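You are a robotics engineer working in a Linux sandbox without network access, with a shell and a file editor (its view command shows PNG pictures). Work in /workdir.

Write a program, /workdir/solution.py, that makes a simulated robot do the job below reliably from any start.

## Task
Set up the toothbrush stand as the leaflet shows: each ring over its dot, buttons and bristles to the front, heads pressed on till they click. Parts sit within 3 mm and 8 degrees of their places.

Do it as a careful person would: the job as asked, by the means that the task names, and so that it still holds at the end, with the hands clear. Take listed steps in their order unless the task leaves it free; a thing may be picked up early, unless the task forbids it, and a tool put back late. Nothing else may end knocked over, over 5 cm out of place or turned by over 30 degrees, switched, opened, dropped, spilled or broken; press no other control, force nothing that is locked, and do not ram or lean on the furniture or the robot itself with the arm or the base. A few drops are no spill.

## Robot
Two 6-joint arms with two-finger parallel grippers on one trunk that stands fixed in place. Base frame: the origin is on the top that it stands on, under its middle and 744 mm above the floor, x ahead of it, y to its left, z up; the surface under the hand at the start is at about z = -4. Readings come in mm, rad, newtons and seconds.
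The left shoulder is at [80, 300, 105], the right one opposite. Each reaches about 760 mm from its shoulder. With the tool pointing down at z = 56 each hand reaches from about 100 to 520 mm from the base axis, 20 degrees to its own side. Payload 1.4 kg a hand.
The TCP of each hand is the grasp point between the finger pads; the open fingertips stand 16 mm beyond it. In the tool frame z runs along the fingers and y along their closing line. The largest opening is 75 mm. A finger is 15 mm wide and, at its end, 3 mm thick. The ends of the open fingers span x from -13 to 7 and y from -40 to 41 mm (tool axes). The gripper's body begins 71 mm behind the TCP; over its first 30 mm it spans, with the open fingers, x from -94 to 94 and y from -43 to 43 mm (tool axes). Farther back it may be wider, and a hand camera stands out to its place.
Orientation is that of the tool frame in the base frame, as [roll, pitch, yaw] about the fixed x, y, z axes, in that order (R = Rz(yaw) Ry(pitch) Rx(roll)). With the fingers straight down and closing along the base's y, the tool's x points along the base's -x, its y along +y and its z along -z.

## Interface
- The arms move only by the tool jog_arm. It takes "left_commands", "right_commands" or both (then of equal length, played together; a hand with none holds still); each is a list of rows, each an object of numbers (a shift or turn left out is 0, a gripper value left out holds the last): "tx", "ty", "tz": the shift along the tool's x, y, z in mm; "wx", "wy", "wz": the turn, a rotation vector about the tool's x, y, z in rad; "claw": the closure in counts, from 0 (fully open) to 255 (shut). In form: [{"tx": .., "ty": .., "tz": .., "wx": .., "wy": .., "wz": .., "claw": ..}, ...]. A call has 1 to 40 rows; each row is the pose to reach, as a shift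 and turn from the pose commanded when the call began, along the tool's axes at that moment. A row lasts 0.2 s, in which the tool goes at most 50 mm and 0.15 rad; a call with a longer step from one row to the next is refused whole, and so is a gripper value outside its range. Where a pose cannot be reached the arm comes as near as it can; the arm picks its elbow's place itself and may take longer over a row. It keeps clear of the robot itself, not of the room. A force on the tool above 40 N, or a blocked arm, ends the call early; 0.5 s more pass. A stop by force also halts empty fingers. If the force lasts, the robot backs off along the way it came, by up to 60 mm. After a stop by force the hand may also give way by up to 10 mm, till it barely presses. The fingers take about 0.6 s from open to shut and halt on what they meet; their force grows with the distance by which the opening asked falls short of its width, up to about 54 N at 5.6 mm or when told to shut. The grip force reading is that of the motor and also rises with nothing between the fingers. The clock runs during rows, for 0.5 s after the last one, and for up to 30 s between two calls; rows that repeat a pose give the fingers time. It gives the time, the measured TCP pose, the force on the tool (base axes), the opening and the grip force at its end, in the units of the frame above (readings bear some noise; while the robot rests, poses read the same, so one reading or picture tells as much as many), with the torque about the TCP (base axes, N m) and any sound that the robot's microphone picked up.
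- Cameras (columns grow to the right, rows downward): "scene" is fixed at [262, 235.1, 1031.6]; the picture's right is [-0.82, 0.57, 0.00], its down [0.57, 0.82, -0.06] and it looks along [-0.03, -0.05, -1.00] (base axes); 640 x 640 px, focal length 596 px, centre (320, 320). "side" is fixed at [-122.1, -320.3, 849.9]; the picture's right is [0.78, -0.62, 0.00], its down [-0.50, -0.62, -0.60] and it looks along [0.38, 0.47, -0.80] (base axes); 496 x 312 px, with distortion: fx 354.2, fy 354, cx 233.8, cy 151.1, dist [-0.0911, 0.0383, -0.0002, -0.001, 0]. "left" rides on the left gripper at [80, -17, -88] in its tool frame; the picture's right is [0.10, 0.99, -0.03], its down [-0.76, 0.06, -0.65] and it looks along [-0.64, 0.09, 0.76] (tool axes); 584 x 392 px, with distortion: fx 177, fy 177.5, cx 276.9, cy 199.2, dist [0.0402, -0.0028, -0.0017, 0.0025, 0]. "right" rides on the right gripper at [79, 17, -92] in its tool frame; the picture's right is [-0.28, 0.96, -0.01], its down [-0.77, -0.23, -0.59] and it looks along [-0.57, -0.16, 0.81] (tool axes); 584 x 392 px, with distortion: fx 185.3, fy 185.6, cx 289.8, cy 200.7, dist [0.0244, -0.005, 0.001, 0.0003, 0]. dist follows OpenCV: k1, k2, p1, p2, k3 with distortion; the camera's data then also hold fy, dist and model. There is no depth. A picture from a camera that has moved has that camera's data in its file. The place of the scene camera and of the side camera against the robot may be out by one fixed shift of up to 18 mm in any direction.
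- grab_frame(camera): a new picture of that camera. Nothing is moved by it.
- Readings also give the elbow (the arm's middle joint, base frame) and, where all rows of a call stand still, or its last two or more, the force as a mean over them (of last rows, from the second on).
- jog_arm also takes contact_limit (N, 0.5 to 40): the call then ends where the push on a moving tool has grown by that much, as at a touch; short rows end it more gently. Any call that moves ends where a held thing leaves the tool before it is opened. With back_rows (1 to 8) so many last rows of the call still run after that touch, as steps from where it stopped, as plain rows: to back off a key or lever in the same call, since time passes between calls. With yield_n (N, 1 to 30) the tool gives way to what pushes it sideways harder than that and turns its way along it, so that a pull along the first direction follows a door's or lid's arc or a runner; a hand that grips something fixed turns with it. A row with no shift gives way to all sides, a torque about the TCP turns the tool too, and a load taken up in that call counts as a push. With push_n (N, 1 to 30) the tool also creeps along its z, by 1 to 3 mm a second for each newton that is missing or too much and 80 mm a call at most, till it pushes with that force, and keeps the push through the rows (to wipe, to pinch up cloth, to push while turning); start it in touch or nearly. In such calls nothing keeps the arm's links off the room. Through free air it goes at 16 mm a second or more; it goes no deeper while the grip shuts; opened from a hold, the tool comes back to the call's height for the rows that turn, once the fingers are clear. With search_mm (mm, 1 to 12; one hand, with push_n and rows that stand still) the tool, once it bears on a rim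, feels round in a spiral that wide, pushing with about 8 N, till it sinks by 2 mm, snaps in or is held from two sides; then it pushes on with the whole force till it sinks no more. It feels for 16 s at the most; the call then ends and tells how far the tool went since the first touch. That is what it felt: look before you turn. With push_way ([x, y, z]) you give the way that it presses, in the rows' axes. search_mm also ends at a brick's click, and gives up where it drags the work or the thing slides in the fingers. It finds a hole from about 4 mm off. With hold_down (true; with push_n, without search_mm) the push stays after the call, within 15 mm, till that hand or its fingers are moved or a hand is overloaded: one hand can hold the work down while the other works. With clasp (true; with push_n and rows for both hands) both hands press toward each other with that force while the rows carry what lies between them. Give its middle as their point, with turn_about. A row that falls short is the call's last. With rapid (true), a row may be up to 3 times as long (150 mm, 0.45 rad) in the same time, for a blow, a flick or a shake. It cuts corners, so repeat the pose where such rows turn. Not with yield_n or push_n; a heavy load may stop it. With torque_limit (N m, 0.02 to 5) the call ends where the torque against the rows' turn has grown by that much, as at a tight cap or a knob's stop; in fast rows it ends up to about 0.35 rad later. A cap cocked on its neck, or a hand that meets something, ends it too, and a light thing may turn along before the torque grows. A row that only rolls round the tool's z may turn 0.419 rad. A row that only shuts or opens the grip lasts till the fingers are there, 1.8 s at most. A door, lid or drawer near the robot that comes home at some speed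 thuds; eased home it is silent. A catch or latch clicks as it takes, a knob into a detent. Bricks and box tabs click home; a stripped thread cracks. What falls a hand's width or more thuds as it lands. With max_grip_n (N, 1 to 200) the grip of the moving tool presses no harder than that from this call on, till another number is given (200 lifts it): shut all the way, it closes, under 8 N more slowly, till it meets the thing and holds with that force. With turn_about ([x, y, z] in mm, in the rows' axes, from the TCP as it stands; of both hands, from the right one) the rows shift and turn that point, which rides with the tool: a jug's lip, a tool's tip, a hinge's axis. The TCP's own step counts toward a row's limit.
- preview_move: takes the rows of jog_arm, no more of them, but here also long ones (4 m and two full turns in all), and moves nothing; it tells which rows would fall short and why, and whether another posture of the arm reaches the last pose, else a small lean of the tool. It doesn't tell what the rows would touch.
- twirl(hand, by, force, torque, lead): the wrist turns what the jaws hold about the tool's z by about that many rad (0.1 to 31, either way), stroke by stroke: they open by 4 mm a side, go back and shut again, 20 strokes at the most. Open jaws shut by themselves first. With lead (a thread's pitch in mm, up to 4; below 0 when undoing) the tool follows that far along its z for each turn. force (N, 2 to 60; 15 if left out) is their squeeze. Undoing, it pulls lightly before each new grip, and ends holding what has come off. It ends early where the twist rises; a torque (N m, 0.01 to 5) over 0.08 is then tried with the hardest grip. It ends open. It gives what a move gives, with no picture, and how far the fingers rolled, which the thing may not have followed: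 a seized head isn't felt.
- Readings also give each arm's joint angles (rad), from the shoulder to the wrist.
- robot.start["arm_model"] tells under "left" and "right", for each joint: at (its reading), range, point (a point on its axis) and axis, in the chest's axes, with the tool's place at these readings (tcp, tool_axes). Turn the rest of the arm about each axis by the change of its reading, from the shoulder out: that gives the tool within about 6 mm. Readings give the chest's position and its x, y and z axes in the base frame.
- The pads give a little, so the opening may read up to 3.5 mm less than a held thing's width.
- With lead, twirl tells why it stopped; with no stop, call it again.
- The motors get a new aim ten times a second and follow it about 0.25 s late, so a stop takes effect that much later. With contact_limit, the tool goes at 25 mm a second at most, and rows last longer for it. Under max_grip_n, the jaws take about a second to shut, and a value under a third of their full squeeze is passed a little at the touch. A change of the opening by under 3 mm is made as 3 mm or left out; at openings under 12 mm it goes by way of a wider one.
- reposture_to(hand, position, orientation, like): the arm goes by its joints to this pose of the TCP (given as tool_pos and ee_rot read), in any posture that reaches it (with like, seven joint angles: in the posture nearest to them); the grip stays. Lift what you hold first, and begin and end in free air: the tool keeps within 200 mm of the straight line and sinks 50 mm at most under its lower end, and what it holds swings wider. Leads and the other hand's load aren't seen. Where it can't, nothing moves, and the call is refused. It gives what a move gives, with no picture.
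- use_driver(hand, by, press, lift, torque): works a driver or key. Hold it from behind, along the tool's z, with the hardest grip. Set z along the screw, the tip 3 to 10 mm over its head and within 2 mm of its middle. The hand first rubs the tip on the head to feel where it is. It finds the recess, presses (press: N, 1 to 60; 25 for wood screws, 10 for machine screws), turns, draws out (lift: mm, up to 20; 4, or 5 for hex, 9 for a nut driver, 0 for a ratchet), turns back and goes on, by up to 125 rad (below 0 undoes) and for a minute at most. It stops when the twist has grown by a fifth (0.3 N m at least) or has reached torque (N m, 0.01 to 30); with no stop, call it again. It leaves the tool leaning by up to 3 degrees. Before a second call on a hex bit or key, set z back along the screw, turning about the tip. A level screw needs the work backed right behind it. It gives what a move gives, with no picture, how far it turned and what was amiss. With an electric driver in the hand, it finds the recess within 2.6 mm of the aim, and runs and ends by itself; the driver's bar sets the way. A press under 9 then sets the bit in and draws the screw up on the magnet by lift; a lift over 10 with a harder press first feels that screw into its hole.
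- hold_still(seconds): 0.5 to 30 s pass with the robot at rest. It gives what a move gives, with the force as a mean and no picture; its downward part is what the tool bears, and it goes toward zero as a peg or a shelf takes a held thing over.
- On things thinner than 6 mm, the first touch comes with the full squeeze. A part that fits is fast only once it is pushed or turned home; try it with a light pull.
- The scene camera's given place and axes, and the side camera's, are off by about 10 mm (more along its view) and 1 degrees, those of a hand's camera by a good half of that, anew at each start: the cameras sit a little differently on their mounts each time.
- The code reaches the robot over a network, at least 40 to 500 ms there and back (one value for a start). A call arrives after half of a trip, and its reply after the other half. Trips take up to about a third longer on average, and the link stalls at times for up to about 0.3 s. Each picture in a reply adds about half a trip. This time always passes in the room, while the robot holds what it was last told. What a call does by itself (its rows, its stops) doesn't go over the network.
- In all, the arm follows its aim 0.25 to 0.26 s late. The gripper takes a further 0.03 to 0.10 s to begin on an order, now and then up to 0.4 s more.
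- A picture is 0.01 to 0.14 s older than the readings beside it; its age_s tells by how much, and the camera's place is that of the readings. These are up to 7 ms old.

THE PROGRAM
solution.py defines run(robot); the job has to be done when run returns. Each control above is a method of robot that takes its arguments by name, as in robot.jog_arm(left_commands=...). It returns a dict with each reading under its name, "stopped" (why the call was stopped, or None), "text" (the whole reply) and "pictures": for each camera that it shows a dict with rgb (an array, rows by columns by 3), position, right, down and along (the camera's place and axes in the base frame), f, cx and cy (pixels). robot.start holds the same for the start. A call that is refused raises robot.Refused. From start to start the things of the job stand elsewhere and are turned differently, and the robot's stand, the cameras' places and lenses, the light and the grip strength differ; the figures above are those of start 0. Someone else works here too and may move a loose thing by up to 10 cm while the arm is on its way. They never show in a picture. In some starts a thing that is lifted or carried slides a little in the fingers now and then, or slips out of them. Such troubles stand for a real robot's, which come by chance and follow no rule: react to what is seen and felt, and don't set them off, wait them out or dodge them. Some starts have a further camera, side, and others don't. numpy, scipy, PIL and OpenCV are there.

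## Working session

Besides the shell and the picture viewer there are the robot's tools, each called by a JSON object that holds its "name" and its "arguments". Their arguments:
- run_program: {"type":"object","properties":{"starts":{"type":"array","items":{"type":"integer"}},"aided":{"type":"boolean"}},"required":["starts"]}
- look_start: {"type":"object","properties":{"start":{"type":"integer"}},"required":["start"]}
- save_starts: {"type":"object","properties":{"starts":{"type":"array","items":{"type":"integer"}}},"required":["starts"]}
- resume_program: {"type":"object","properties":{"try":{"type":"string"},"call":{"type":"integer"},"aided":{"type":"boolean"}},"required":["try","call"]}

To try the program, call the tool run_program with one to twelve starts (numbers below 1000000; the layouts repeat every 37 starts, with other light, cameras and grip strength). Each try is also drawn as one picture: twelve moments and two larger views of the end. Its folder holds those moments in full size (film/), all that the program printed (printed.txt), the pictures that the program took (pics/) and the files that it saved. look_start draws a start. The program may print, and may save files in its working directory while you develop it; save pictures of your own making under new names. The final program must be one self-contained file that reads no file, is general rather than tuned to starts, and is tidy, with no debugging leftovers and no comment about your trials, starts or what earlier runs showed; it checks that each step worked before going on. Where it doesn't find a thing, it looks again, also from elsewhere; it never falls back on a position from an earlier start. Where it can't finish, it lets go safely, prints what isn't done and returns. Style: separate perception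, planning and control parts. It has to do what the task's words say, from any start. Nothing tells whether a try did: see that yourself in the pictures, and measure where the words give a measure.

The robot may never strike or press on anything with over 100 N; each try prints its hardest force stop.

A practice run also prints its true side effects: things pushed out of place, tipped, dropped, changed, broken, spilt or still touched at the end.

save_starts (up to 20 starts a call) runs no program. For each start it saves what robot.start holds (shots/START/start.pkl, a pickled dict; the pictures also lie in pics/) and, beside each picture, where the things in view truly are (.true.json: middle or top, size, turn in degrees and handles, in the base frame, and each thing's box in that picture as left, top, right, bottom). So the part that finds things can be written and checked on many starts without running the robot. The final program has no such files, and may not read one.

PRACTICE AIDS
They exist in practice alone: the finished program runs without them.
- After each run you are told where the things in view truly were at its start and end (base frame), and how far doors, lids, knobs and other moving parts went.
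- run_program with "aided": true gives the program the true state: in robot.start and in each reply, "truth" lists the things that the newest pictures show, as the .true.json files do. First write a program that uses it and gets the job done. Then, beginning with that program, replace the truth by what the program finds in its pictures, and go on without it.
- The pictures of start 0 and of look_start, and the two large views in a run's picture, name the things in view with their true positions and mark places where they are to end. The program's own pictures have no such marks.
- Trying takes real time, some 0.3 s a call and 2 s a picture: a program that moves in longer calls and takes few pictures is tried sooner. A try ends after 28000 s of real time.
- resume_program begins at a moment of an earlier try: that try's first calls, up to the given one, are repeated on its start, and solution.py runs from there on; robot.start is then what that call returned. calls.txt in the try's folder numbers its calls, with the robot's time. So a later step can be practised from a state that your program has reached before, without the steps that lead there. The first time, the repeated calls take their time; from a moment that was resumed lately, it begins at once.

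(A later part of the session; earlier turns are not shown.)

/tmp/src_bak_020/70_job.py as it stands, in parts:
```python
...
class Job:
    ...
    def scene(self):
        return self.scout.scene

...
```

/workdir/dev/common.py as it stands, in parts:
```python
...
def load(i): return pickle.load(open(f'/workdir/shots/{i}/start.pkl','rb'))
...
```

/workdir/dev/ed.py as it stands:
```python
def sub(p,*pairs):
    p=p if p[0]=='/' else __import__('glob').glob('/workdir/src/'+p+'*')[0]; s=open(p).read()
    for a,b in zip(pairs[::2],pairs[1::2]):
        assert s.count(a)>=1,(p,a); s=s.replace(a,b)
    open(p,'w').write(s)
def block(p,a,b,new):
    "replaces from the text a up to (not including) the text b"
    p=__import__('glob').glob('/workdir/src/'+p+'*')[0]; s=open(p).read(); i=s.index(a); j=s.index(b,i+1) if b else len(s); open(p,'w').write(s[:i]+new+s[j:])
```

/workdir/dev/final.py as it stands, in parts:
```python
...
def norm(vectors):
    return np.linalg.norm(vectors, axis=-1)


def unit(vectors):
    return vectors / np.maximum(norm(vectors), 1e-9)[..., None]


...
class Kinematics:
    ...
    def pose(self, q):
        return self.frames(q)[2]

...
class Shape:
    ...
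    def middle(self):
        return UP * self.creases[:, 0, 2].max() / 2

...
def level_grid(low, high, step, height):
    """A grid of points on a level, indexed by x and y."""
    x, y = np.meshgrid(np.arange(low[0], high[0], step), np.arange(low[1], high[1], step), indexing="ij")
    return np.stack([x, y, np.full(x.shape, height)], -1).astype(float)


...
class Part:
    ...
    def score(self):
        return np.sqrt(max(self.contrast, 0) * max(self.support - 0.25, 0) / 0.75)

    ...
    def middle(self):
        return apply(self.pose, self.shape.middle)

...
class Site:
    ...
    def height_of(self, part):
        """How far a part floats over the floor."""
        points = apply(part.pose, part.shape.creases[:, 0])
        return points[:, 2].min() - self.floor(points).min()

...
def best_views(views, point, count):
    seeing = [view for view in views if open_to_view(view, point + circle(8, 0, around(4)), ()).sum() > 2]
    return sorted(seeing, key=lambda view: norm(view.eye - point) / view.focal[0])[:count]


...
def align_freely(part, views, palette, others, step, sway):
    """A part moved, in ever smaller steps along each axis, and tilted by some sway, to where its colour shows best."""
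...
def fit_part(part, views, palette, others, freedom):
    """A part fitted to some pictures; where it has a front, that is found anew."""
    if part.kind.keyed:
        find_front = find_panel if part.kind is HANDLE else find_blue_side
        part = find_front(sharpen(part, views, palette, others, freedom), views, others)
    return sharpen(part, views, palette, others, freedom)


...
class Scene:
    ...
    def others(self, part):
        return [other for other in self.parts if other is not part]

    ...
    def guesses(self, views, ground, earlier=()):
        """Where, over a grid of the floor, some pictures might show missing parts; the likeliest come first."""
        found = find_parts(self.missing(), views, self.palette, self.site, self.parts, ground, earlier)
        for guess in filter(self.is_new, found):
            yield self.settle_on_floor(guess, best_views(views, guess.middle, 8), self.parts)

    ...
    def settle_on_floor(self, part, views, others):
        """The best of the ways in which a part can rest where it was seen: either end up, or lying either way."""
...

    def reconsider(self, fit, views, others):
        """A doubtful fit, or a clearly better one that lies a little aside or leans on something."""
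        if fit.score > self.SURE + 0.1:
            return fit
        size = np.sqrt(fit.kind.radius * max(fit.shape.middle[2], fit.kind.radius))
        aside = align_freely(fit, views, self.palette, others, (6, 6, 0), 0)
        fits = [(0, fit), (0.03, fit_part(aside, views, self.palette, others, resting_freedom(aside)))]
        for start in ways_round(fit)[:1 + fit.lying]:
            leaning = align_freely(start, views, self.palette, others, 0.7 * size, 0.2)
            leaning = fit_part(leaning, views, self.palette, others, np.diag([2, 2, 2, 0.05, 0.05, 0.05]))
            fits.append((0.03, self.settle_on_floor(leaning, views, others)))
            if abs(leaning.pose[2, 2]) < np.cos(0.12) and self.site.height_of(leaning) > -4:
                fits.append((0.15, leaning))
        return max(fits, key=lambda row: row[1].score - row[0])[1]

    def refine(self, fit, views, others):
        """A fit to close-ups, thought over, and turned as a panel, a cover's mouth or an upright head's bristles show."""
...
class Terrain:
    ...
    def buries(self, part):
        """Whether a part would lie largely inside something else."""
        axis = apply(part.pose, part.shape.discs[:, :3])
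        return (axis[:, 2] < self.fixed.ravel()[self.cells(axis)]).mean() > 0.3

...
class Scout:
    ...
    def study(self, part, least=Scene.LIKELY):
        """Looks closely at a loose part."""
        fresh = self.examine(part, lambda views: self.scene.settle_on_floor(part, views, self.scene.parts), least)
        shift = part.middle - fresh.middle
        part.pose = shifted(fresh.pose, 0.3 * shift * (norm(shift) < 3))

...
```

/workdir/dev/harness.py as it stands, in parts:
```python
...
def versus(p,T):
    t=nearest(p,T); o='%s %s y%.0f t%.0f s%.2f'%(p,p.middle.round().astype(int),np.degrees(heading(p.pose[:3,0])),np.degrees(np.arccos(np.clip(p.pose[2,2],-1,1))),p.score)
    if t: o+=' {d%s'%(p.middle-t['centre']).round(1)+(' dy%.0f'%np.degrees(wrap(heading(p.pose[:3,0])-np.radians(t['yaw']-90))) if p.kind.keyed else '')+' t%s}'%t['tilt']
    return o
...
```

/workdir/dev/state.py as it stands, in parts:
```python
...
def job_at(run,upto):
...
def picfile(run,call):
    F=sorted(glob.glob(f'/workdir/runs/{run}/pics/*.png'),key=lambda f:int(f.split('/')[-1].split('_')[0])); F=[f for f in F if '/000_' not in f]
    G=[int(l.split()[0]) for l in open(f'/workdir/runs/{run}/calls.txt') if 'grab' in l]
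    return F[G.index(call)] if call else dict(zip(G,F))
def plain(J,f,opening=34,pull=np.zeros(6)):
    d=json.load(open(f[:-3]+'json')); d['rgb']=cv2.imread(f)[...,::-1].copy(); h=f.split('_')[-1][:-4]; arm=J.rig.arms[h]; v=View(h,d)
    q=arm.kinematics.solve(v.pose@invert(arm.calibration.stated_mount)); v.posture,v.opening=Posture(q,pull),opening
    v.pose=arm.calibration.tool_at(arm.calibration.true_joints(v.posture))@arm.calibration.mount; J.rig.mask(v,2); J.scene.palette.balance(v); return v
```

```bash
cd /workdir/dev && python - <<'E'
from ed import *
sub('26','''    def reconsider(self, fit, views, others):''','''    def fit_leaning(self, part, views, others):
        """A fit that is free of the floor, and what that freedom costs in score."""
        size = np.sqrt(part.kind.radius * max(part.shape.middle[2], part.kind.radius))
        fit = align_freely(part, views, self.palette, others, 0.7 * size, 0.2)
        fit = fit_part(fit, views, self.palette, others, np.diag([2, 2, 2, 0.05, 0.05, 0.05]))
        return 0.15 if abs(fit.pose[2, 2]) < np.cos(0.12) and self.site.height_of(fit) > -4 else np.inf, fit

    def fit_loose(self, part, views):
        """The best fit of a loose part: on the floor, or leaning on something if it was last seen so."""
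        fits = [(0, self.settle_on_floor(part, views, self.parts))]
        if norm(np.cross(part.pose[:3, 2], fits[0][1].pose[:3, 2])) > 0.12:
            fits.append(self.fit_leaning(part, views, self.others(part)))
        return max(fits, key=lambda row: row[1].score - row[0])[1]

    def reconsider(self, fit, views, others):''',
'''        size = np.sqrt(fit.kind.radius * max(fit.shape.middle[2], fit.kind.radius))
        aside''','''        aside''',
'''            leaning = align_freely(start, views, self.palette, others, 0.7 * size, 0.2)
            leaning = fit_part(leaning, views, self.palette, others, np.diag([2, 2, 2, 0.05, 0.05, 0.05]))
            fits.append((0.03, self.settle_on_floor(leaning, views, others)))
            if abs(leaning.pose[2, 2]) < np.cos(0.12) and self.site.height_of(leaning) > -4:
                fits.append((0.15, leaning))
''','''            cost, leaning = self.fit_leaning(start, views, others)
            fits += [(0.03, self.settle_on_floor(leaning, views, others)), (cost, leaning)]
''')
sub('60','lambda views: self.scene.settle_on_floor(part, views, self.scene.parts)','lambda views: self.scene.fit_loose(part, views)')
E
cat > u16.py <<'E'
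from state import *
J=job_at('037_start60',79); S=J.scene; R='033_start60'; P=picfile(R,0); sc=J.scout
h=min((p for p in S.parts if p.kind is HANDLE),key=lambda p:norm(p.middle-[363,23,72])); S.parts.remove(h)
op=lambda f:40 if 'right' in f else 14
ns=sorted(P); c=np.array([459,-53,34.])
near=[]
for n in ns:
    if n<95: continue
    d=json.load(open(P[n][:-3]+'json')); 
    if norm(np.array(d['position'])-c)<170 and unit(c-np.array(d['position']))@np.array(d['along'])>.7: near.append(n)
print(near)
V={n:plain(J,P[n],op(P[n])) for n in [98,100,104,106,128,130,132,134,208,210,212,214,351,353,355,357]+near}
for ns,spot in(((98,100),(363,-10)),((98,100,104,106),(363,-10)),((128,130,132,134),(440,-50)),((208,210,212,214),(440,-50)),((351,353,355,357),(440,-50))):
    views=[V[n] for n in ns]; spot=np.array(spot); t=time.time()
    G=list(S.guesses(views,level_grid(spot-150,spot+150,2.5,0),sc.overview)); print(ns,time.time()-t)
    for g in G:
        r=S.reconsider(g,best_views(views,g.middle,4),S.parts); print('  ',versus(g,[]),J.rig.terrain.buries(g),'->',versus(r,[]),r.pose[:3,2],round(r.support,2),round(r.seen,2))
        if norm(r.middle-c)<40:
            for a,b in zip(near,near[1:]):
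                if b-a<4:
                    f=S.refine(S.fit_loose(r,[V[a],V[b]]),[V[a],V[b]],S.parts); print('       ',a,b,versus(f,[]),f.pose[:3,2],round(f.support,2),round(f.contrast,2))
E
python u16.py
```

```text
[141, 226, 357, 420, 503, 966]
(98, 100) 4.062601327896118
   white handle [ 505 -134   13] y-16 t90 s0.49 True -> white handle [ 505 -134   13] y-16 t90 s0.49 [ 0. -1.  0.] 0.74 0.42
   white handle [458 -63  13] y83 t91 s0.51 False -> white handle [458 -63  13] y83 t91 s0.51 [ 0.97 -0.24 -0.01] 0.56 0.83
   white handle [ 509 -105   71] y2 t0 s0.27 False -> white handle [ 509 -105   71] y2 t0 s0.27 [0. 0. 1.] 0.45 1.0
   white handle [489 -43  13] y100 t91 s0.17 True -> white handle [442 -58  16] y-119 t101 s0.43 [-0.98  0.12 -0.19] 0.54 0.8
   white handle [541 -32  13] y103 t90 s0.20 True -> white handle [541 -32  13] y103 t90 s0.20 [-0.98 -0.22  0.  ] 0.35 1.0
   white handle [507 -51  72] y85 t0 s0.15 False -> white handle [514 -43  73] y169 t0 s0.21 [0. 0. 1.] 0.39 0.72
   white handle [441 -79  72] y0 t0 s0.00 False -> white handle [441 -79  72] y0 t0 s0.00 [0. 0. 1.] 0.0 0.0
   white handle [ 447 -113   72] y-59 t0 s0.07 False -> white handle [463 -78 104] y-50 t13 s0.48 [-0.21 -0.08  0.97] 0.6 0.41
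   white handle [398  16  72] y-84 t0 s0.00 False -> white handle [407 -22  68] y-151 t27 s0.31 [0.13 0.44 0.89] 0.4 1.0
   white handle [398  16  72] y-84 t0 s0.00 False -> white handle [407 -22  68] y-151 t27 s0.31 [0.13 0.44 0.89] 0.4 1.0
   white handle [342  57  72] y14 t0 s0.00 False -> white handle [340  24  98] y6 t9 s0.21 [0.14 0.05 0.99] 0.37 0.39
   white handle [409 -45  72] y-65 t0 s0.00 False -> white handle [391 -78 103] y-163 t17 s0.20 [-0.01 -0.3   0.96] 0.37 0.77
(98, 100, 104, 106) 6.96017861366272
   white handle [240  19  72] y12 t0 s0.39 False -> white handle [209  21  72] y26 t0 s0.54 [0. 0. 1.] 0.75 0.36
   white handle [458 -62  13] y-103 t90 s0.26 False -> white handle [459 -64  13] y-104 t90 s0.29 [ 0.97 -0.24  0.  ] 0.41 1.0
   white handle [453 -46  12] y92 t88 s0.22 False -> white handle [453 -46  12] y92 t88 s0.22 [-1.   -0.06  0.04] 0.39 1.0
   white handle [453 -46  12] y92 t88 s0.22 False -> white handle [453 -46  12] y92 t88 s0.22 [-1.   -0.06  0.04] 0.39 1.0
   white handle [ 496 -117   73] y-85 t0 s0.23 False -> white handle [ 496 -117   73] y-85 t0 s0.23 [0. 0. 1.] 0.4 1.0
   white handle [ 502 -175   72] y-137 t0 s0.23 False -> white handle [ 502 -183   71] y-138 t0 s0.30 [0. 0. 1.] 0.45 1.0
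   white handle [495 -75  72] y-150 t0 s0.19 False -> white handle [485 -50  93] y-140 t8 s0.35 [-0.04  0.13  0.99] 0.49 1.0
   white handle [519 -32  72] y-136 t0 s0.18 True -> white handle [495 -27  75] y-103 t10 s0.44 [-0.15  0.07  0.99] 0.53 1.0
   white handle [507 -67  72] y-105 t0 s0.14 False -> white handle [494 -26  78] y-104 t11 s0.41 [-0.16  0.08  0.98] 0.52 1.0
   white handle [334  34  72] y65 t0 s0.04 False -> white handle [334  34  72] y65 t0 s0.04 [0. 0. 1.] 0.25 1.0
   white handle [411 -77  71] y-150 t0 s0.00 False -> white handle [411 -42  94] y-139 t9 s0.17 [ 0.15 -0.04  0.99] 0.33 1.0
   white handle [301 153  13] y80 t90 s0.00 True -> white handle [301 153  13] y80 t90 s0.00 [ 0.98 -0.18  0.  ] 0.0 0.0
   white handle [240  43  13] y102 t90 s0.18 False -> white handle [221  46  13] y-91 t90 s0.28 [-1.   -0.01 -0.  ] 0.57 0.59
(128, 130, 132, 134) 5.472546815872192
   white handle [453 -64  14] y-99 t90 s0.28 False -> white handle [430 -53  27] y-122 t109 s0.53 [-0.94  0.03 -0.33] 0.73 0.85
   white handle [ 539 -203   73] y-112 t0 s0.20 True -> white handle [ 505 -202   73] y-117 t0 s0.30 [0. 0. 1.] 0.43 0.86
   white handle [ 504 -161   72] y-113 t0 s0.20 False -> white handle [ 504 -161   72] y-113 t0 s0.20 [0. 0. 1.] 0.37 0.87
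   white handle [297  63  72] y121 t0 s0.21 False -> white handle [287  54  73] y140 t0 s0.26 [0. 0. 1.] 0.4 0.79
   white handle [375  38  72] y-130 t0 s0.11 False -> white handle [375  38  72] y-130 t0 s0.11 [0. 0. 1.] 0.29 0.69
   white handle [298  47  13] y-97 t90 s0.25 False -> white handle [298  47  13] y-97 t90 s0.25 [ 0.99 -0.12  0.  ] 0.42 0.37
   white handle [ 346 -188   13] y48 t90 s0.00 False -> white handle [ 346 -188   13] y48 t90 s0.00 [ 0.74 -0.67  0.  ] 0.0 0.0
   white handle [294  61  72] y116 t0 s0.00 False -> white handle [280  53  72] y122 t0 s0.10 [0. 0. 1.] 0.28 0.63
   white handle [508 -30  73] y4 t0 s0.08 False -> white handle [504 -31  73] y9 t0 s0.13 [0. 0. 1.] 0.3 1.0
   white handle [400 -94  72] y-130 t0 s0.00 False -> white handle [418 -51  72] y-112 t0 s0.12 [0. 0. 1.] 0.3 1.0
(208, 210, 212, 214) 6.8645179271698
   white handle [ 542 -193   13] y-42 t91 s0.30 True -> white handle [ 542 -193   13] y-42 t91 s0.30 [-0.73 -0.69 -0.01] 0.47 1.0
   white handle [598  27  13] y-90 t91 s0.14 False -> white handle [588  24  13] y-115 t91 s0.26 [ 0.99  0.15 -0.02] 0.4 1.0
   white handle [309 -23  13] y119 t90 s0.00 False -> white handle [309 -23  13] y119 t90 s0.00 [0.88 0.48 0.  ] 0.0 0.0
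   white handle [354 -36  13] y168 t90 s0.00 False -> white handle [354 -36  13] y168 t90 s0.00 [0.21 0.98 0.  ] 0.0 0.0
   white handle [494 -54  73] y4 t0 s0.22 False -> white handle [494 -54  73] y4 t0 s0.22 [0. 0. 1.] 0.38 1.0
   white handle [382 -28  73] y99 t0 s0.14 False -> white handle [376 -33  72] y89 t0 s0.28 [0. 0. 1.] 0.4 0.41
   white handle [511 -70  71] y5 t0 s0.16 False -> white handle [511 -70  71] y5 t0 s0.16 [0. 0. 1.] 0.32 1.0
   white handle [437 -52  72] y146 t0 s0.13 False -> white handle [437 -52  72] y146 t0 s0.13 [0. 0. 1.] 0.32 1.0
   white handle [ 507 -113   72] y4 t0 s0.15 False -> white handle [ 507 -113   72] y4 t0 s0.15 [0. 0. 1.] 0.33 0.97
   white handle [561   4  72] y4 t0 s0.13 True -> white handle [561   4  72] y4 t0 s0.13 [0. 0. 1.] 0.3 0.71
   white handle [585 -15  71] y-19 t0 s0.07 True -> white handle [585 -15  71] y-19 t0 s0.07 [0. 0. 1.] 0.27 1.0
   white handle [ 561 -206   71] y4 t0 s0.00 True -> white handle [ 555 -237   71] y5 t0 s0.15 [0. 0. 1.] 0.34 0.64
(351, 353, 355, 357) 7.985467910766602
   white handle [ 598 -225   13] y31 t90 s0.00 True -> white handle [ 598 -225   13] y31 t90 s0.00 [ 0.51 -0.86  0.  ] 0.0 0.0
   white handle [435 -45  13] y-77 t88 s0.21 False -> white handle [460 -53  33] y-117 t71 s0.56 [ 0.95 -0.03  0.32] 0.74 1.0
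   white handle [ 568 -186   13] y-78 t91 s0.27 True -> white handle [ 568 -186   13] y-78 t91 s0.27 [ 0.98  0.21 -0.01] 0.41 0.64
   white handle [327 -26  13] y166 t90 s0.00 False -> white handle [327 -26  13] y166 t90 s0.00 [0.25 0.97 0.  ] 0.0 0.0
   white handle [ 510 -149   14] y163 t90 s0.27 True -> white handle [ 510 -149   14] y163 t90 s0.27 [-0.26 -0.97 -0.  ] 0.41 1.0
   white handle [ 514 -162   14] y19 t90 s0.25 True -> white handle [ 514 -162   14] y19 t90 s0.25 [-0.32  0.95  0.  ] 0.39 1.0
   white handle [511 -60  72] y-123 t0 s0.13 False -> white handle [510 -61  71] y-129 t0 s0.19 [0. 0. 1.] 0.35 0.78
   white handle [475 -36  15] y-76 t91 s0.23 True -> white handle [431 -52  28] y-116 t107 s0.49 [-0.95  0.03 -0.3 ] 0.54 0.85
   white handle [ 563 -167   71] y-102 t0 s0.19 True -> white handle [ 574 -170   72] y4 t0 s0.33 [0. 0. 1.] 0.51 0.65
   white handle [542 -68  73] y5 t0 s0.00 True -> white handle [534 -79  74] y-30 t0 s0.08 [0. 0. 1.] 0.27 0.76
   white handle [ 561 -142   14] y72 t90 s0.10 True -> white handle [ 561 -142   14] y72 t91 s0.16 [-0.96  0.29 -0.01] 0.3 1.0
   white handle [ 520 -157   71] y-114 t0 s0.13 True -> white handle [ 505 -194   72] y1 t0 s0.24 [0. 0. 1.] 0.45 0.17
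   white handle [ 578 -152   73] y-54 t0 s0.10 True -> white handle [ 564 -170   72] y4 t0 s0.26 [0. 0. 1.] 0.45 0.64
   white handle [395  45  73] y27 t0 s0.00 False -> white handle [384  12 114] y-80 t20 s0.19 [0.3  0.15 0.94] 0.37 0.66
   white handle [507 -25  73] y5 t0 s0.12 False -> white handle [507 -25  73] y5 t0 s0.12 [0. 0. 1.] 0.29 0.94
   white handle [ 511 -102   72] y5 t0 s0.00 False -> white handle [ 498 -122   88] y-30 t19 s0.15 [0.01 0.32 0.95] 0.33 0.82
```

```bash
cd /workdir && sed -n 1,135p src/00_base.py && grep -n "def versus" -A14 dev/harness.py
```

```text
"""Sets up the toothbrush stand: handles, rings, heads, covers and cups, in the leaflet's order.

Lengths are in mm and angles in rad. A pose is a 4x4 matrix in the base frame.
"""
import contextlib
import copy
import functools
import itertools
import re
from dataclasses import dataclass, replace

import cv2
import numpy as np
from scipy import ndimage, stats
from scipy.linalg import block_diag
from scipy.sparse import coo_matrix
from scipy.sparse.csgraph import connected_components, dijkstra
from scipy.spatial import ConvexHull
from scipy.spatial.transform import Rotation

HANDS = ("left", "right")
UP = np.array([0.0, 0.0, 1.0])
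CHANCE = np.random.default_rng(0)


class Trouble(Exception):
    """A step did not work out."""


# ======================================================================================
# Geometry
# ======================================================================================

def axis_turn(axis, angle):
    """Rotation matrices about a coordinate axis; the angle may be an array."""
    angle = np.asarray(angle, float)
    i, j = (axis + 1) % 3, (axis + 2) % 3
    out = np.zeros(angle.shape + (3, 3))
    out[..., axis, axis] = 1
    out[..., i, i] = out[..., j, j] = np.cos(angle)
    out[..., j, i] = np.sin(angle)
    out[..., i, j] = -np.sin(angle)
    return out


def rot_x(angle):
    return axis_turn(0, angle)


def rot_y(angle):
    return axis_turn(1, angle)


def rot_z(angle):
    return axis_turn(2, angle)


def rot_exp(vector):
    return Rotation.from_rotvec(np.array(vector, float)).as_matrix()


def rot_log(matrix):
    return Rotation.from_matrix(matrix).as_rotvec()


def make_pose(rotation=np.eye(3), position=(0, 0, 0)):
    rotation, position = np.asarray(rotation), np.asarray(position, float)
    out = np.zeros(np.broadcast_shapes(rotation.shape[:-2], position.shape[:-1]) + (4, 4))
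    out[..., :3, :3], out[..., :3, 3], out[..., 3, 3] = rotation, position, 1
    return out


def invert(pose):
    return np.linalg.inv(pose)


def apply(pose, points):
    return np.asarray(points, float) @ pose[:3, :3].T + pose[:3, 3]


def apply_all(poses, points):
    """A cloud of points under each of several poses."""
    return np.float32(points) @ np.float32(poses[:, :3, :3]).swapaxes(1, 2) + np.float32(poses[:, None, :3, 3])


def unapply(pose, points):
    return (np.asarray(points, float) - pose[:3, 3]) @ pose[:3, :3]


def shifted(pose, shift):
    return make_pose(pose[..., :3, :3], pose[..., :3, 3] + shift)


def turned_about(point, vector):
    """The motion that turns by a rotation vector about a point."""
    rotation = rot_exp(vector)
    return make_pose(rotation, point - rotation @ point)


def blend(first, second, shares):
    """Poses on the straight way between two poses."""
    shares = np.asarray(shares, float)[:, None]
    turn = rot_log(first[:3, :3].T @ second[:3, :3])
    return make_pose(first[:3, :3] @ rot_exp(shares * turn),
                     first[:3, 3] + shares * (second[:3, 3] - first[:3, 3]))


def norm(vectors):
    return np.linalg.norm(vectors, axis=-1)


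def unit(vectors):
    return vectors / np.maximum(norm(vectors), 1e-9)[..., None]


def wrap(angle):
    return (angle + np.pi) % (2 * np.pi) - np.pi


def heading(vector):
    return np.arctan2(vector[..., 1], vector[..., 0])


def swing(source, target):
    """The shortest rotation vector that takes one direction to another."""
    cross = np.cross(source, target)
    return unit(cross) * np.arctan2(norm(cross), np.dot(source, target))


def circle(radius, height, angles):
    return np.stack(np.broadcast_arrays(radius * np.cos(angles), radius * np.sin(angles), height), -1)


def around(count):
    return (np.arange(count) + 0.5) * 2 * np.pi / count
60:def versus(p,T):
61-    t=nearest(p,T); o='%s %s y%.0f t%.0f s%.2f'%(p,p.middle.round().astype(int),np.degrees(heading(p.pose[:3,0])),np.degrees(np.arccos(np.clip(p.pose[2,2],-1,1))),p.score)
62-    if t: o+=' {d%s'%(p.middle-t['centre']).round(1)+(' dy%.0f'%np.degrees(wrap(heading(p.pose[:3,0])-np.radians(t['yaw']-90))) if p.kind.keyed else '')+' t%s}'%t['tilt']
63-    return o
64-def snaps(run,labels=None):
65-    for e in stream(f'/workdir/runs/{run}/snaps.pkl'):
66-        if labels and not e['label'].startswith(labels): continue
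67-        V=[]
68-        for d in e['views']:
69-            v=View.__new__(View); v.__dict__.update(d); v.blocked=np.unpackbits(v.blocked)[:v.rgb.size//3].reshape(v.rgb.shape[:2])>0; e['palette'].balance(v); V.append(v)
70-        site=e['site']; site.__dict__.setdefault('gap',409.5-site.board_edges[1]); site.shape=stand_shape(site.scale); S=Scene(site,e['palette']); S.parts=e['parts']; S.clutter=e['clutter']
71-        for p in S.parts+[e['part']]*(e['part'] is not None): p.shape=part_shape(p.kind,site.scale)
72-        yield e['label'],e['n'],V,S,(S.parts[e['index']] if e['index'] is not None else e['part']),e['truth']
73-def go(robot,old=None,upto=0,out='.',drops=0,limit=1300):
74-    global LIMIT; LIMIT=limit
```

```bash
cd /workdir && cat src/30_plan.py src/32_grips.py
```

```text
# ======================================================================================
# Planning: free room, paths and viewpoints
# ======================================================================================

READY, ASIDE = np.array([0, -0.6, 1.7, 1.3, 0, 0]), np.array([1.3, -0.6, 1.7, 1.3, 0, 0])
MIRRORS = {"left": np.ones(6), "right": np.array([-1, 1, 1, 1, -1, -1])}
TOUR = np.array([(0, -0.1, 1.4, 1.3, 0, 0), (-0.4, -0.5, 1.7, 1.4, 0, 0), (-1, -0.2, 1.6, 1.3, -0.4, 0.6),
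                 (-0.9, -0.3, 1.9, 1.3, -1, 1.7), (-0.4, -0.2, 1.7, 1.3, -0.6, 1.3), (-0.2, -0.4, 1.7, 1.3, -0.3, 0.9),
                 (0, -0.1, 1.45, 1.3, 0.6, 1.1), (0.2, -0.7, 1.9, 1.3, 0.9, 0.1), (-0.9, 0, 1.35, 1.2, 0, 0),
                 (-0.6, 0.2, 1.2, 1.3, 0.3, -0.8), (-0.2, -0.1, 1.7, 1.4, 0.9, -0.8), (0, -0.5, 1.95, 1.3, 0.7, -1.5),
                 (0.2, -0.2, 1.8, 1.3, 0.8, -1.8), (0.2, -0.3, 1.7, 1.3, 0.3, -0.9)])
SIDE_TOUR = np.array([(1.1, -0.6, 2.05, 1.3, 1, -1.7), (0.7, -0.1, 1.6, 1.3, 0.5, -0.8),
                      (1.5, -0.1, 1.7, 1.3, 0.7, -1.3), (1.2, -0.4, 1.7, 1.3, 0.2, -1)])


class Terrain:
    """The heights of all that stands around, grown by several margins."""

    STEP, LOW, HIGH = 2.0, np.array([-400, -1050]), np.array([900, 1050])
    MARGINS = np.array([0, 2, 4, 6, 8, 12, 16, 22])
    TALL = 2000

    def __init__(self, scene):
        self.scene = scene
        site, ground = scene.site, level_grid(self.LOW, self.HIGH, self.STEP, 0)
        self.floor, walled, unknown = (np.float32([measure(row) for row in ground])
                                       for measure in (site.floor, site.walled, site.unknown_heights))
        at_home = (abs(ground[..., 1]) < 440) & (ground[..., 0] < 440)
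        self.fixed = np.float32(np.where(walled * ~at_home, self.TALL, self.floor + unknown))
        robot = [(circle(radius, 0, around(16)), top) for radius, top in ((58, 50), (36, 105), (30, self.TALL))]
        for foot in ((60, 300, 0), (60, -300, 0)):
            robot += [(foot + circle(1, 0, around(4)) * [57, 150, 0], 5), (foot + circle(40, 0, around(16)), 120)]
        self.fixed = np.maximum(self.fixed, self.paint(robot + scene.clutter))
        self.layers = None

    def paint(self, slabs):
        heights = np.full(self.floor.shape, -self.TALL, np.float32)
        for outline, top in sorted(slabs, key=lambda slab: slab[1]):
            cells = np.int32(16 * (outline[:, :2] - self.LOW) / self.STEP)[:, ::-1].copy()
            cv2.fillConvexPoly(heights, cv2.convexHull(cells), float(top), shift=4)
        return heights

    def with_things(self, parts, clouds=()):
        """The terrain with the stand, some parts and some convex clouds of points on it."""
        site = self.scene.site
        clouds = list(clouds) + [apply(site.pose, site.shape.creases[:, 0] - 4 * UP)]
        for spots, size in ((SOCKETS, SOCKET_SIZE), (CUP_SEATS, CUP_SEAT_SIZE)):
            clouds += list(apply(site.pose, site.scale * (spots[:, None] + circle(*size, around(16)))))
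        for part in parts:
            clouds += list(apply(part.pose, part.shape.rims()))
        terrain = copy.copy(self)
        heights = np.maximum(self.fixed, self.paint([(cloud, cloud[:, 2].max() + 1) for cloud in clouds]))
        layers = []
        for margin in range(2, self.MARGINS[-1] + 1, 2):
            brush = cv2.MORPH_RECT if margin % 4 == 0 else cv2.MORPH_CROSS
            heights = cv2.dilate(heights, cv2.getStructuringElement(brush, (3, 3)))
            if margin in self.MARGINS:
                layers.append(heights.ravel() + margin)
        terrain.layers = np.array(layers)
        return terrain

    def cells(self, points):
        index = np.clip(np.rint((points[..., :2] - np.float32(self.LOW)) / self.STEP).astype(np.int32),
                        0, np.int32(self.floor.shape) - 1)
        return index[..., 0] * self.floor.shape[1] + index[..., 1]

    def buries(self, part):
        """Whether a part would lie largely inside something else."""
        axis = apply(part.pose, part.shape.discs[:, :3])
        return (axis[:, 2] < self.fixed.ravel()[self.cells(axis)]).mean() > 0.3

    def bears(self, part):
        """Whether a part would rest on level floor, well clear of all else."""
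        rims = apply(part.pose, part.shape.rims())
        return self.room(rims)[0].min() >= 16 and np.ptp(self.floor.ravel()[self.cells(rims)]) < 1

    def room(self, clouds):
        """For each cloud of points, the margin that it keeps from things and its height over the floor."""
        cells, heights = self.cells(clouds), clouds[..., 2]
        close = heights <= self.layers[-1][cells]
        passed = np.full(cells.shape, len(self.layers), np.int8)
        passed[close] = (heights[close] > self.layers[:, cells[close]]).sum(0)
        return self.MARGINS[passed.min(1)], (heights - self.floor.ravel()[cells]).min(1)


@dataclass
class Reach:
    """What one arm can do in a terrain, with a given opening and load. The load is a cloud in the tool's frame."""
    calibration: ArmCalibration
    shape: ArmShape
    terrain: Terrain
    opening: float
    load: np.ndarray = None

    LEVERS = np.array([380, 330, 330, 220, 170, 100])
    BODY_GAP = 17.0

    @property
    def kinematics(self):
        return self.calibration.kinematics

    def room(self, joints):
        """For each posture: the margin from things, the height over the floor and the spare gap to the robot itself."""
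        margins, heights, gaps = np.zeros((3, len(joints)))
        in_reach, joints = self.calibration.slack(joints) > 0, np.nan_to_num(joints)
        for first in range(0, len(joints), 200):
            batch = slice(first, first + 200)
            tools = self.calibration.tool_at(joints[batch])
            hand, links = self.shape.skin(joints[batch], tools, self.opening)
            motor = self.calibration.motor_joints(joints[batch])
            gaps[batch] = self.shape.gap_to_body(motor, unapply(tools[0], hand[0, ::5])) - self.BODY_GAP
            load = [] if self.load is None else [apply_all(tools, self.load)]
            margins[batch], heights[batch] = self.terrain.room(np.concatenate([hand, links] + load, 1))
        return np.array([np.where(in_reach, margins, -50), heights, gaps])

    def clearance(self, joints):
        return self.room(joints).min(0)

    def strain(self, joints, push):
        """How badly the motors would run out of room in some postures, if the tool had to bear down there."""
        wound = joints - self.kinematics.bearing(joints, push) / self.kinematics.STIFFNESS
        return 0.2 * np.maximum(5 - self.room(wound)[2], 0) + 40 * np.maximum(0.04 - self.calibration.slack(wound), 0)

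    def travel(self, first, second):
        return norm((first - second) * self.LEVERS)

    def detours(self, joints):
        """Postures above a posture, with the hand tipped outward as its height needs."""
        tool, outward = self.calibration.tool_at(joints), circle(1, 0, joints[0])
        moves = list(itertools.product((40, 90, 150, 220), (0, 0.3, 0.6), (0, -70))) + [(20, 0, 50), (70, 0, 70)]
        poses = [shifted(turned_about(tool[:3, 3], tip * np.cross(outward, UP)) @ tool, rise * UP + out * outward)
                 for rise, tip, out in moves]
        return np.vstack([self.calibration.joints_for(np.array(poses)), np.r_[joints[0], READY[1:]]])

    def sidesteps(self, joints):
        """Postures all around a posture, and hardly higher."""
        steps = circle(np.array([[60], [140]]), 10, around(8)).reshape(-1, 3)
        return self.calibration.joints_for(shifted(self.calibration.tool_at(joints), steps))

    def edge_costs(self, nodes):
        """The costs of going between postures; a load is best carried low."""
        costs = self.travel(nodes[:, None], nodes) + 40
        if self.load is None:
            return costs
        heights = apply_all(self.calibration.tool_at(nodes), self.load)[..., 2].min(1).clip(0)
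        return costs * (1 + (heights[:, None] + heights) / 120)

    def path(self, start, goal):
        """The cheapest chain of postures that keeps well clear; near its ends it may be as close as they are."""
        if self.calibration.slack(goal) <= 0:
            raise Trouble("the goal is out of reach")
        scattered = CHANCE.uniform([0, -0.9, 0.8, 0.4, -0.8, -1.5], [1, 0.5, 2.2, 1.45, 0.8, 1.5], (30, 6))
        scattered[:, 0] = start[0] + scattered[:, 0] * (goal[0] - start[0])
        stops = np.vstack([*map(self.detours, (start, goal, (start + goal) / 2)), *map(self.sidesteps, (start, goal)),
                           scattered])
        stops = stops[self.calibration.slack(stops) > 0.04]
        ends = np.array([start, goal])
        least = self.room(ends) - [[3], [3], [1]]
        least[0] -= 10 * (least[0] <= -3)

        def is_clear(joints, gain):
            needed = (least[:, None] + gain * self.travel(joints[:, None], ends)).min(2)
            return (self.room(joints) >= np.minimum(needed, min(1, 5 * gain) * np.array([[22], [22], [10]]))).all(0)

        for gain in (0.2, 0.08, 0.03):
            nodes = np.vstack([ends, stops[is_clear(stops, gain)]])
            costs, checked = self.edge_costs(nodes), set()
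            for _ in range(700):
                parents = dijkstra(costs, indices=1, return_predecessors=True)[1]
                if parents[0] < 0:
                    break
                chain = [0]
                while chain[-1] != 1:
                    chain.append(parents[chain[-1]])
                for a, b in (pair for pair in itertools.pairwise(chain) if pair not in checked):
                    if not is_clear(np.linspace(nodes[a], nodes[b], int(costs[a, b] / 10)), gain).all():
                        costs[a, b] = costs[b, a] = np.inf
                        break
                    checked.add((a, b))
                else:
                    return nodes[chain[1:]]
        raise Trouble("there is no clear way for the arm")

    def viewpoint(self, lens, here, target, size, liking, lowest):
        """The best posture from which the camera sees a ball around a target, with its cost.

        The liking gives costs for offsets from the target to the camera. The hand keeps above a lowest height.
        """
        count, pick = 5000, CHANCE.uniform
        rotations = (rot_z(heading(target - self.kinematics.base) + pick(-0.7, 0.7, count))
                     @ rot_y(np.pi - pick(-0.5, 1.3, count)) @ rot_x(pick(-0.9, 0.9, count)) @ rot_z(pick(-1.9, 1.9, count)))
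        distances = np.exp(pick(np.log(65), np.log(420), count))
        spots = lens.eye + lens.rays(pick(0.12, 0.88, (count, 2)) * lens.size) * distances[:, None]
        ball = size * np.vstack([np.eye(3), -np.eye(3), np.zeros(3)])
        framed = lens.shows(lens.project(spots[:, None] + ball), 8).all(1)
        tools = make_pose(rotations, target - np.einsum("nij,nj->ni", rotations, spots))
        joints = self.calibration.joints_for(tools)
        offsets = (tools @ lens.pose)[:, :3, 3] - target
        off_centre = norm((lens.project(spots) - lens.centre) / lens.focal)
        costs = liking(offsets) + self.travel(joints, here) / 1500 + 0.25 * off_centre ** 2
        at_home = (tools[:, 2, 3] > lowest + 10) & (tools[:, 0, 3] < 530)
        order = np.flatnonzero(framed & at_home & (self.calibration.slack(joints) > 0.08))
        order = order[np.argsort(costs[order])][:400]
        steps = np.linspace((1.5 * size + 10) / distances[order], 1, 40, axis=1)
        margins, heights, gaps = self.room(joints[order])
        in_sight = self.terrain.room(target + steps[..., None] * offsets[order, None])[0] > 0
        good = (margins >= 16) & (heights > lowest) & (gaps > 10) & in_sight
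        return (costs[order[good][0]], joints[order[good][0]]) if good.any() else (np.inf, None)


# ======================================================================================
# Planning: grips, and the places of the parts
# ======================================================================================

@dataclass(frozen=True)
class Handling:
    """How a kind of part is handled.

    Each hold is a height on the part's axis, and how far beyond the TCP that point lies. The part is lifted
    straight off the floor, and sinks by the plunge into its seat, which it enters a little toward the front.
    Once it is lower than the catch, it may be let go.
    """
    holds: tuple
    squeeze: float
    lean: float
    lift: float
    plunge: float
    catch: float
    entry: float = 0.0
    lying_holds: tuple = ()


HANDLINGS = {HANDLE: Handling(((76, 6), (55, 8)), squeeze=35, lean=0.4, lift=30, plunge=22, catch=15,
                              lying_holds=((65, 14), (32, 13), (90, 13))),
             RING: Handling(((4.5, 13.5),), squeeze=22, lean=0.3, lift=15, plunge=29, catch=7),
             HEAD: Handling(((11, 10.5), (20, 10.5), (14, 14)), squeeze=200, lean=0.3, lift=25, plunge=20, catch=6,
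                            lying_holds=((36, 13), (50, 13))),
             COVER: Handling(((19, 9), (14, 12), (15, 14.5)), squeeze=10, lean=0.4, lift=15, plunge=25, catch=12,
                             entry=1.4),
             CUP: Handling(((64, 0), (42, 8), (20, 10)), squeeze=15, lean=0.3, lift=15, plunge=8, catch=2)}
PLAYS = (14, 8)
LEANS, BEARINGS = np.radians(np.arange(-180, 180, 6)), np.radians(np.arange(0, 360, 7.5))
SPUN = np.add.outer(*[np.arange(len(BEARINGS))] * 2) % len(BEARINGS)
HOVER, SLIDE, SNAP_TRAVEL, HARDEST_PUSH = 15.0, 30.0, 9.0, 39.0


class Hold:
    """One way to hold a part: its width there, the opening to approach it with, and all grips.

    The grips are tool poses in the part's frame, by lean and bearing; the fingers close across its axis.
    """

    def __init__(self, part, height, depth, play):
        scale, (radii, heights) = part.shape.scale, np.transpose(part.kind.profile)
        self.widths_above = 2 * scale * np.interp(height + np.arange(70) / scale, heights, radii)
        self.point, self.width = height * scale * UP, self.widths_above[0]
        passage = self.width + 2 if part.kind is HEAD and part.lying else 2 * max(part.kind.radius * scale, 9.5)
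        self.opening = passage + play
        rotations = rot_z(BEARINGS) @ rot_y(np.pi - LEANS)[:, None]
        self.grips = make_pose(rotations, self.point - depth * rotations[..., 2])
        x, _, z = np.moveaxis(apply_all(invert(self.grips[:, 0]), part.shape.rims().reshape(-1, 3)), 2, 0)
        self.fits_hand = ~((z < -60) & ((x < 12) | (x > 55))).any(1, keepdims=True)

    def slides(self, shrinkage):
        """The ways by which the part may have slid down between the pads, if their gap has shrunk by so much."""
        return np.argmax(self.width - self.widths_above >= shrinkage - 0.3) + np.arange(-8, 17, 4)

    def squared(self, grip):
        """What a grip becomes as the pads close and centre the part between them."""
        grip = turned_about(self.point, swing(grip[:3, 1], grip[:3, 1] * [1, 1, 0])) @ grip
        return shifted(grip, unapply(grip, self.point)[1] * grip[:3, 1])


@dataclass
class Transfer:
    """A plan to move a part: the hand, the tool's pose in the part's frame, and the pose that the part is left in."""
    cost: float
    hand: str
    hold: Hold
    grip: np.ndarray
    goal: np.ndarray
    to_seat: bool


class GripPlanner:
    """Plans how a part, held in one way, gets to its seat: at once, or by way of a rest on the floor.

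    The shunned tool poses are those in which something went wrong before.
    """

    def __init__(self, part, seat, hold, reaches, shunned):
        self.part, self.seat, self.hold, self.reaches, self.shunned = part, seat, hold, reaches, shunned

    def grip_costs(self, hand, pose, rise, accepts=None):
        """How awkward each grip is with the part in a pose, and lifted from there; infinite where it cannot be done.

        Where there are few others, grips close to the robot's body count too, if the robot accepts them.
        """
        reach, tools = self.reaches[hand], pose @ self.hold.grips
        joints, lifted = (reach.calibration.joints_for(shifted(tools, height * UP)) for height in (0, rise))
        slack, slant = reach.calibration.slack(np.array([joints, lifted])).min(0), abs(tools[..., 2, 1])
        able = (slack > 0.05) & (tools[..., 2, 2] < 0.3) & (slant < 0.45) & self.hold.fits_hand
        able &= reach.travel(joints, lifted) < 40 + 4 * rise
        joints, lifted = joints[able], lifted[able]
        margins, heights, gaps = reach.room(joints)
        if pose is self.part.pose and not reach.terrain.scene.site.under_stand(pose[:3, 3]):
            margins = np.minimum(margins, 2 * replace(reach, opening=self.hold.width).room(joints)[0])
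        costs = (np.where((margins > 0) & (heights > -0.8) & (gaps > -28), 12 / np.maximum(margins, 1) ** 1.5, np.inf)
                 + 0.4 * np.maximum(1.5 - heights, 0) + 0.07 * np.maximum(12 - gaps, 0) + 0.04 / slack[able]
                 + 3 * slant[able] + 0.4 * joints[:, 4] ** 4)
        if self.part.kind is HEAD and pose is self.seat:
            costs += reach.strain(joints, HARDEST_PUSH - 6)
        tight = np.flatnonzero(np.isfinite(costs) & (gaps < 3))
        asked = 60 if accepts and np.isfinite(costs).sum() - len(tight) < 40 else 0
        for rank, k in enumerate(tight[np.argsort(costs[tight])]):
            if rank >= asked or not accepts(hand, [lifted[k], joints[k]]):
                costs[k] = np.inf
        out = np.full(able.shape, np.inf)
        out[able] = costs + (norm(pose[:2, 3] - reach.kinematics.base[:2]) / 530) ** 6
        for tool in self.shunned:
            out += 2.5 * np.exp(-(((tools - tool)[..., :3, :] / [0.6, 0.6, 0.6, 60]) ** 2).sum((-1, -2)))
        return out

    def station(self, pose, rise, accepts=None):
        """Grip costs by hand, lean and bearing."""
        return np.array([self.grip_costs(hand, pose, rise, accepts) for hand in HANDS])

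    @staticmethod
    def link(first, second):
        """The costs of going between two stations, by hand, lean, bearing and spin about the part's axis."""
        return first[..., None] + second[..., SPUN]

    def best(self, costs, pose, to_seat):
        hand, lean, bearing, spin = np.unravel_index(costs.argmin(), costs.shape)
        return Transfer(costs.min(), HANDS[hand], self.hold, self.hold.grips[lean, bearing],
                        pose @ make_pose(rot_z(BEARINGS[spin])), to_seat)

    def plans(self, rises, accepts, hindered):
        """Plans with ever more rests on the way. Of each, only the first transfer is given.

        A part that hinders another is only moved to a rest, well away from that.
        """
        part, spins = self.part, abs(wrap(BEARINGS))
        facing = {HANDLE: 1.8 + 0.8 * spins, HEAD: np.inf}.get(part.kind, 0.0)
        facing = np.where(spins > 0.01, facing, 0)
        start = self.station(part.pose, rises[0], accepts)
        if not np.isfinite(start).any():
            return
        end = self.station(self.seat, rises[1]) + 0.8 * abs(LEANS - HANDLINGS[part.kind].lean)[:, None]
        if not (hindered or part.kind is HEAD and part.lying):
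            yield self.best(self.link(start, end) + facing, self.seat, True)
        spots, uprights = free_spots(part, list(self.reaches.values()), hindered), []
        for turns in ([np.eye(3)], [lying_turn(part.kind, direction) for direction in around(6)]):
            plans = []
            for turn, spot in itertools.product(turns, spots):
                pose = resting_pose(part, turn, spot)
                if not self.reaches["left"].terrain.bears(replace(part, pose=pose)):
                    continue
                rest = self.station(pose, HOVER)
                onward = 3 + self.link(end, rest).min((0, 1, 2))
                onward = (onward[SPUN] + facing).min(1) + (np.inf if part.kind is HEAD and len(turns) > 1 else 0)
                for other, cost in uprights:
                    onward = np.minimum(onward, 3 + self.link(rest, other).min() + cost)
                if len(turns) == 1:
                    uprights.append((rest, onward.min()))
                plans.append(self.best(self.link(start, rest) + onward, pose, False))
            yield from sorted(plans, key=lambda plan: plan.cost)[:1]


def free_spots(part, reaches, hindered=None):
    """A few spots of open floor for a part, which lie well for some arms, and away from a part that it hinders."""
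    terrain = reaches[0].terrain
    site, size, half_length = terrain.scene.site, part.kind.radius + 8, part.shape.middle[2]
    spots = level_grid((140, -620), (470, 620), 15, 0).reshape(-1, 3)
    spots[:, 2], inside = site.floor(spots), site.inside_board(spots)
    spots = spots[(abs(inside) > size) & (inside > -130)]
    if hindered:
        spots = spots[norm(spots - hindered.middle) > 150]
    rings = [terrain.room(spots[:, None] + circle(radius, 3, around(24)))[0] >= 16
             for radius in np.r_[0, size / 2, np.arange(size, half_length + 90, 15)]]
    openness = np.logical_and.accumulate(rings).sum(0) - 2 * (abs(site.inside_board(spots)) < half_length + 5)
    ways = np.array([norm((spots - reach.kinematics.base)[:, :2]) for reach in reaches])
    costs = np.where(openness >= 3, abs(ways - 310).min(0) / 30 + ways.max(0) / 150 - openness, np.inf)
    chosen = []
    while len(chosen) < 5 and np.isfinite(costs).any():
        chosen.append(spots[costs.argmin()])
        costs[norm(spots - chosen[-1]) < 90] = np.inf
    return chosen


def free_stance(part, grip, reach):
    """A pose in which a held part can be stood on open floor, if there is one."""
    poses = np.array([make_pose(rot_z(BEARINGS), spot) for spot in free_spots(part, [reach])]).reshape(-1, 4, 4)
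    if not len(poses):
        return None
    low, high = (reach.calibration.joints_for(shifted(poses @ grip, height * UP)) for height in (0, HOVER + SLIDE))
    ease = np.where(reach.clearance(low) > 2, reach.calibration.slack(np.array([low, high])).min(0), -1)
    return poses[np.minimum(ease, 0.4).argmax()] if ease.max() > 0.05 else None


def lift_for(part, site):
    handling = HANDLINGS[part.kind]
    return handling.plunge + HOVER if site.under_stand(part.middle) else handling.lift


def plan_transfer(part, seat, reaches, accepts, shunned, hindered=None):
    """The best next move of a part toward its seat, if any. Other holds and less play are tried only at need."""
    handling, best = HANDLINGS[part.kind], None
    rises = lift_for(part, reaches["left"].terrain.scene.site), handling.plunge + HOVER
    holds = handling.holds + handling.lying_holds * int(part.lying)
    for rank, (play, (height, depth)) in enumerate(itertools.product(PLAYS, holds)):
        hold = Hold(part, height, depth, play)
        opened = {hand: replace(reach, opening=hold.opening) for hand, reach in reaches.items()}
        for plan in GripPlanner(part, seat, hold, opened, shunned).plans(rises, accepts, hindered):
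            plan.cost += rank
            best = plan if plan.cost < (best.cost if best else np.inf) else best
            if plan.cost < 7:
                break
        if best and best.cost < 12:
            break
    return best


def standoff(reach, tool):
    """A posture from which the open hand can slide to a tool pose along a straight line."""
    back = unit(tool[:3, 2] * [-1, -1, 0] + 0.01 * tool[:3, 0])
    outward = unit((tool[:3, 3] - reach.kinematics.base) * [1, 1, 0])
    best_cost, best = np.inf, None
    for direction in (-tool[:3, 2], UP, back + UP, back, UP + 0.5 * outward, UP + [0.6, 0, 0], 0.3 * UP + back,
                      UP - back, 0.3 * UP - back):
        distances = np.arange(0, 121, 6.0)
        joints = reach.calibration.joints_for(shifted(tool, distances[:, None] * unit(direction)))
        joints = joints[np.logical_and.accumulate(reach.calibration.slack(joints) > 0.005)]
        margins, heights, gaps = reach.room(joints)
        for k in range(4, len(joints)):
            cost = (distances[k] / 60 + 16 / max(min(margins[k], heights[k], 16), 0.1) + 0.1 * max(-gaps[k], 0)
                    + 20 * (margins[:k] < min(margins[0], 4)).any() + max(min(gaps[0], 0) - gaps[:k + 1].min(), 0))
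            if cost < best_cost - 0.1:
                best_cost, best = cost, joints[k]
    if best is None:
        raise Trouble("there is no room to draw the hand back")
    return best


@dataclass(eq=False)
class Place:
    """Where a part belongs on the stand, and the places below it that must be filled first."""
    kind: Kind
    colour: str
    side: str
    spot: np.ndarray
    below: tuple = ()
    done: bool = False
    tries: int = 0

    def __str__(self):
        return f"{self.colour} {self.kind.name} ({self.side})"

    def takes(self, part):
        return (part.kind, part.colour) == (self.kind, self.colour)

    def occupant(self, scene):
        """The part that was last known to be in this place or right over it."""
        seat = scene.site.spot(self.spot)
        return next((part for part in scene.parts if self.takes(part) and not part.lying
                     and norm(unapply(seat, part.pose[:3, 3]) / [12, 12, 50]) < 1), None)


STEPS = (HANDLE, RING, HEAD, COVER, CUP)


def leaflet_places(site, parts):
    """All places in the leaflet's order. Within a step, the one farthest from the loose parts comes first."""
    places = [Place(CUP, "mint", side, spot) for side, spot in zip(HANDS, CUP_SEATS)]
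    for side, socket, dot in zip(("left", "middle", "right"), SOCKETS, site.dot_colours):
        column = ()
        for kind, colour, spot in ((HANDLE, "white", (0, 0, 0)), (RING, dot, (0, 0, 125)), (HEAD, "white", (0, 0, 134)),
                                   (COVER, "blue", (0.8, 0, 182))):
            column += (Place(kind, colour, side, socket + spot, column),)
        places += column

    def rank(place):
        way = sum(norm(part.middle - site.spot(place.spot)[:3, 3]) for part in parts if part.kind is place.kind)
        return STEPS.index(place.kind), -way

    return sorted(places, key=rank)
```

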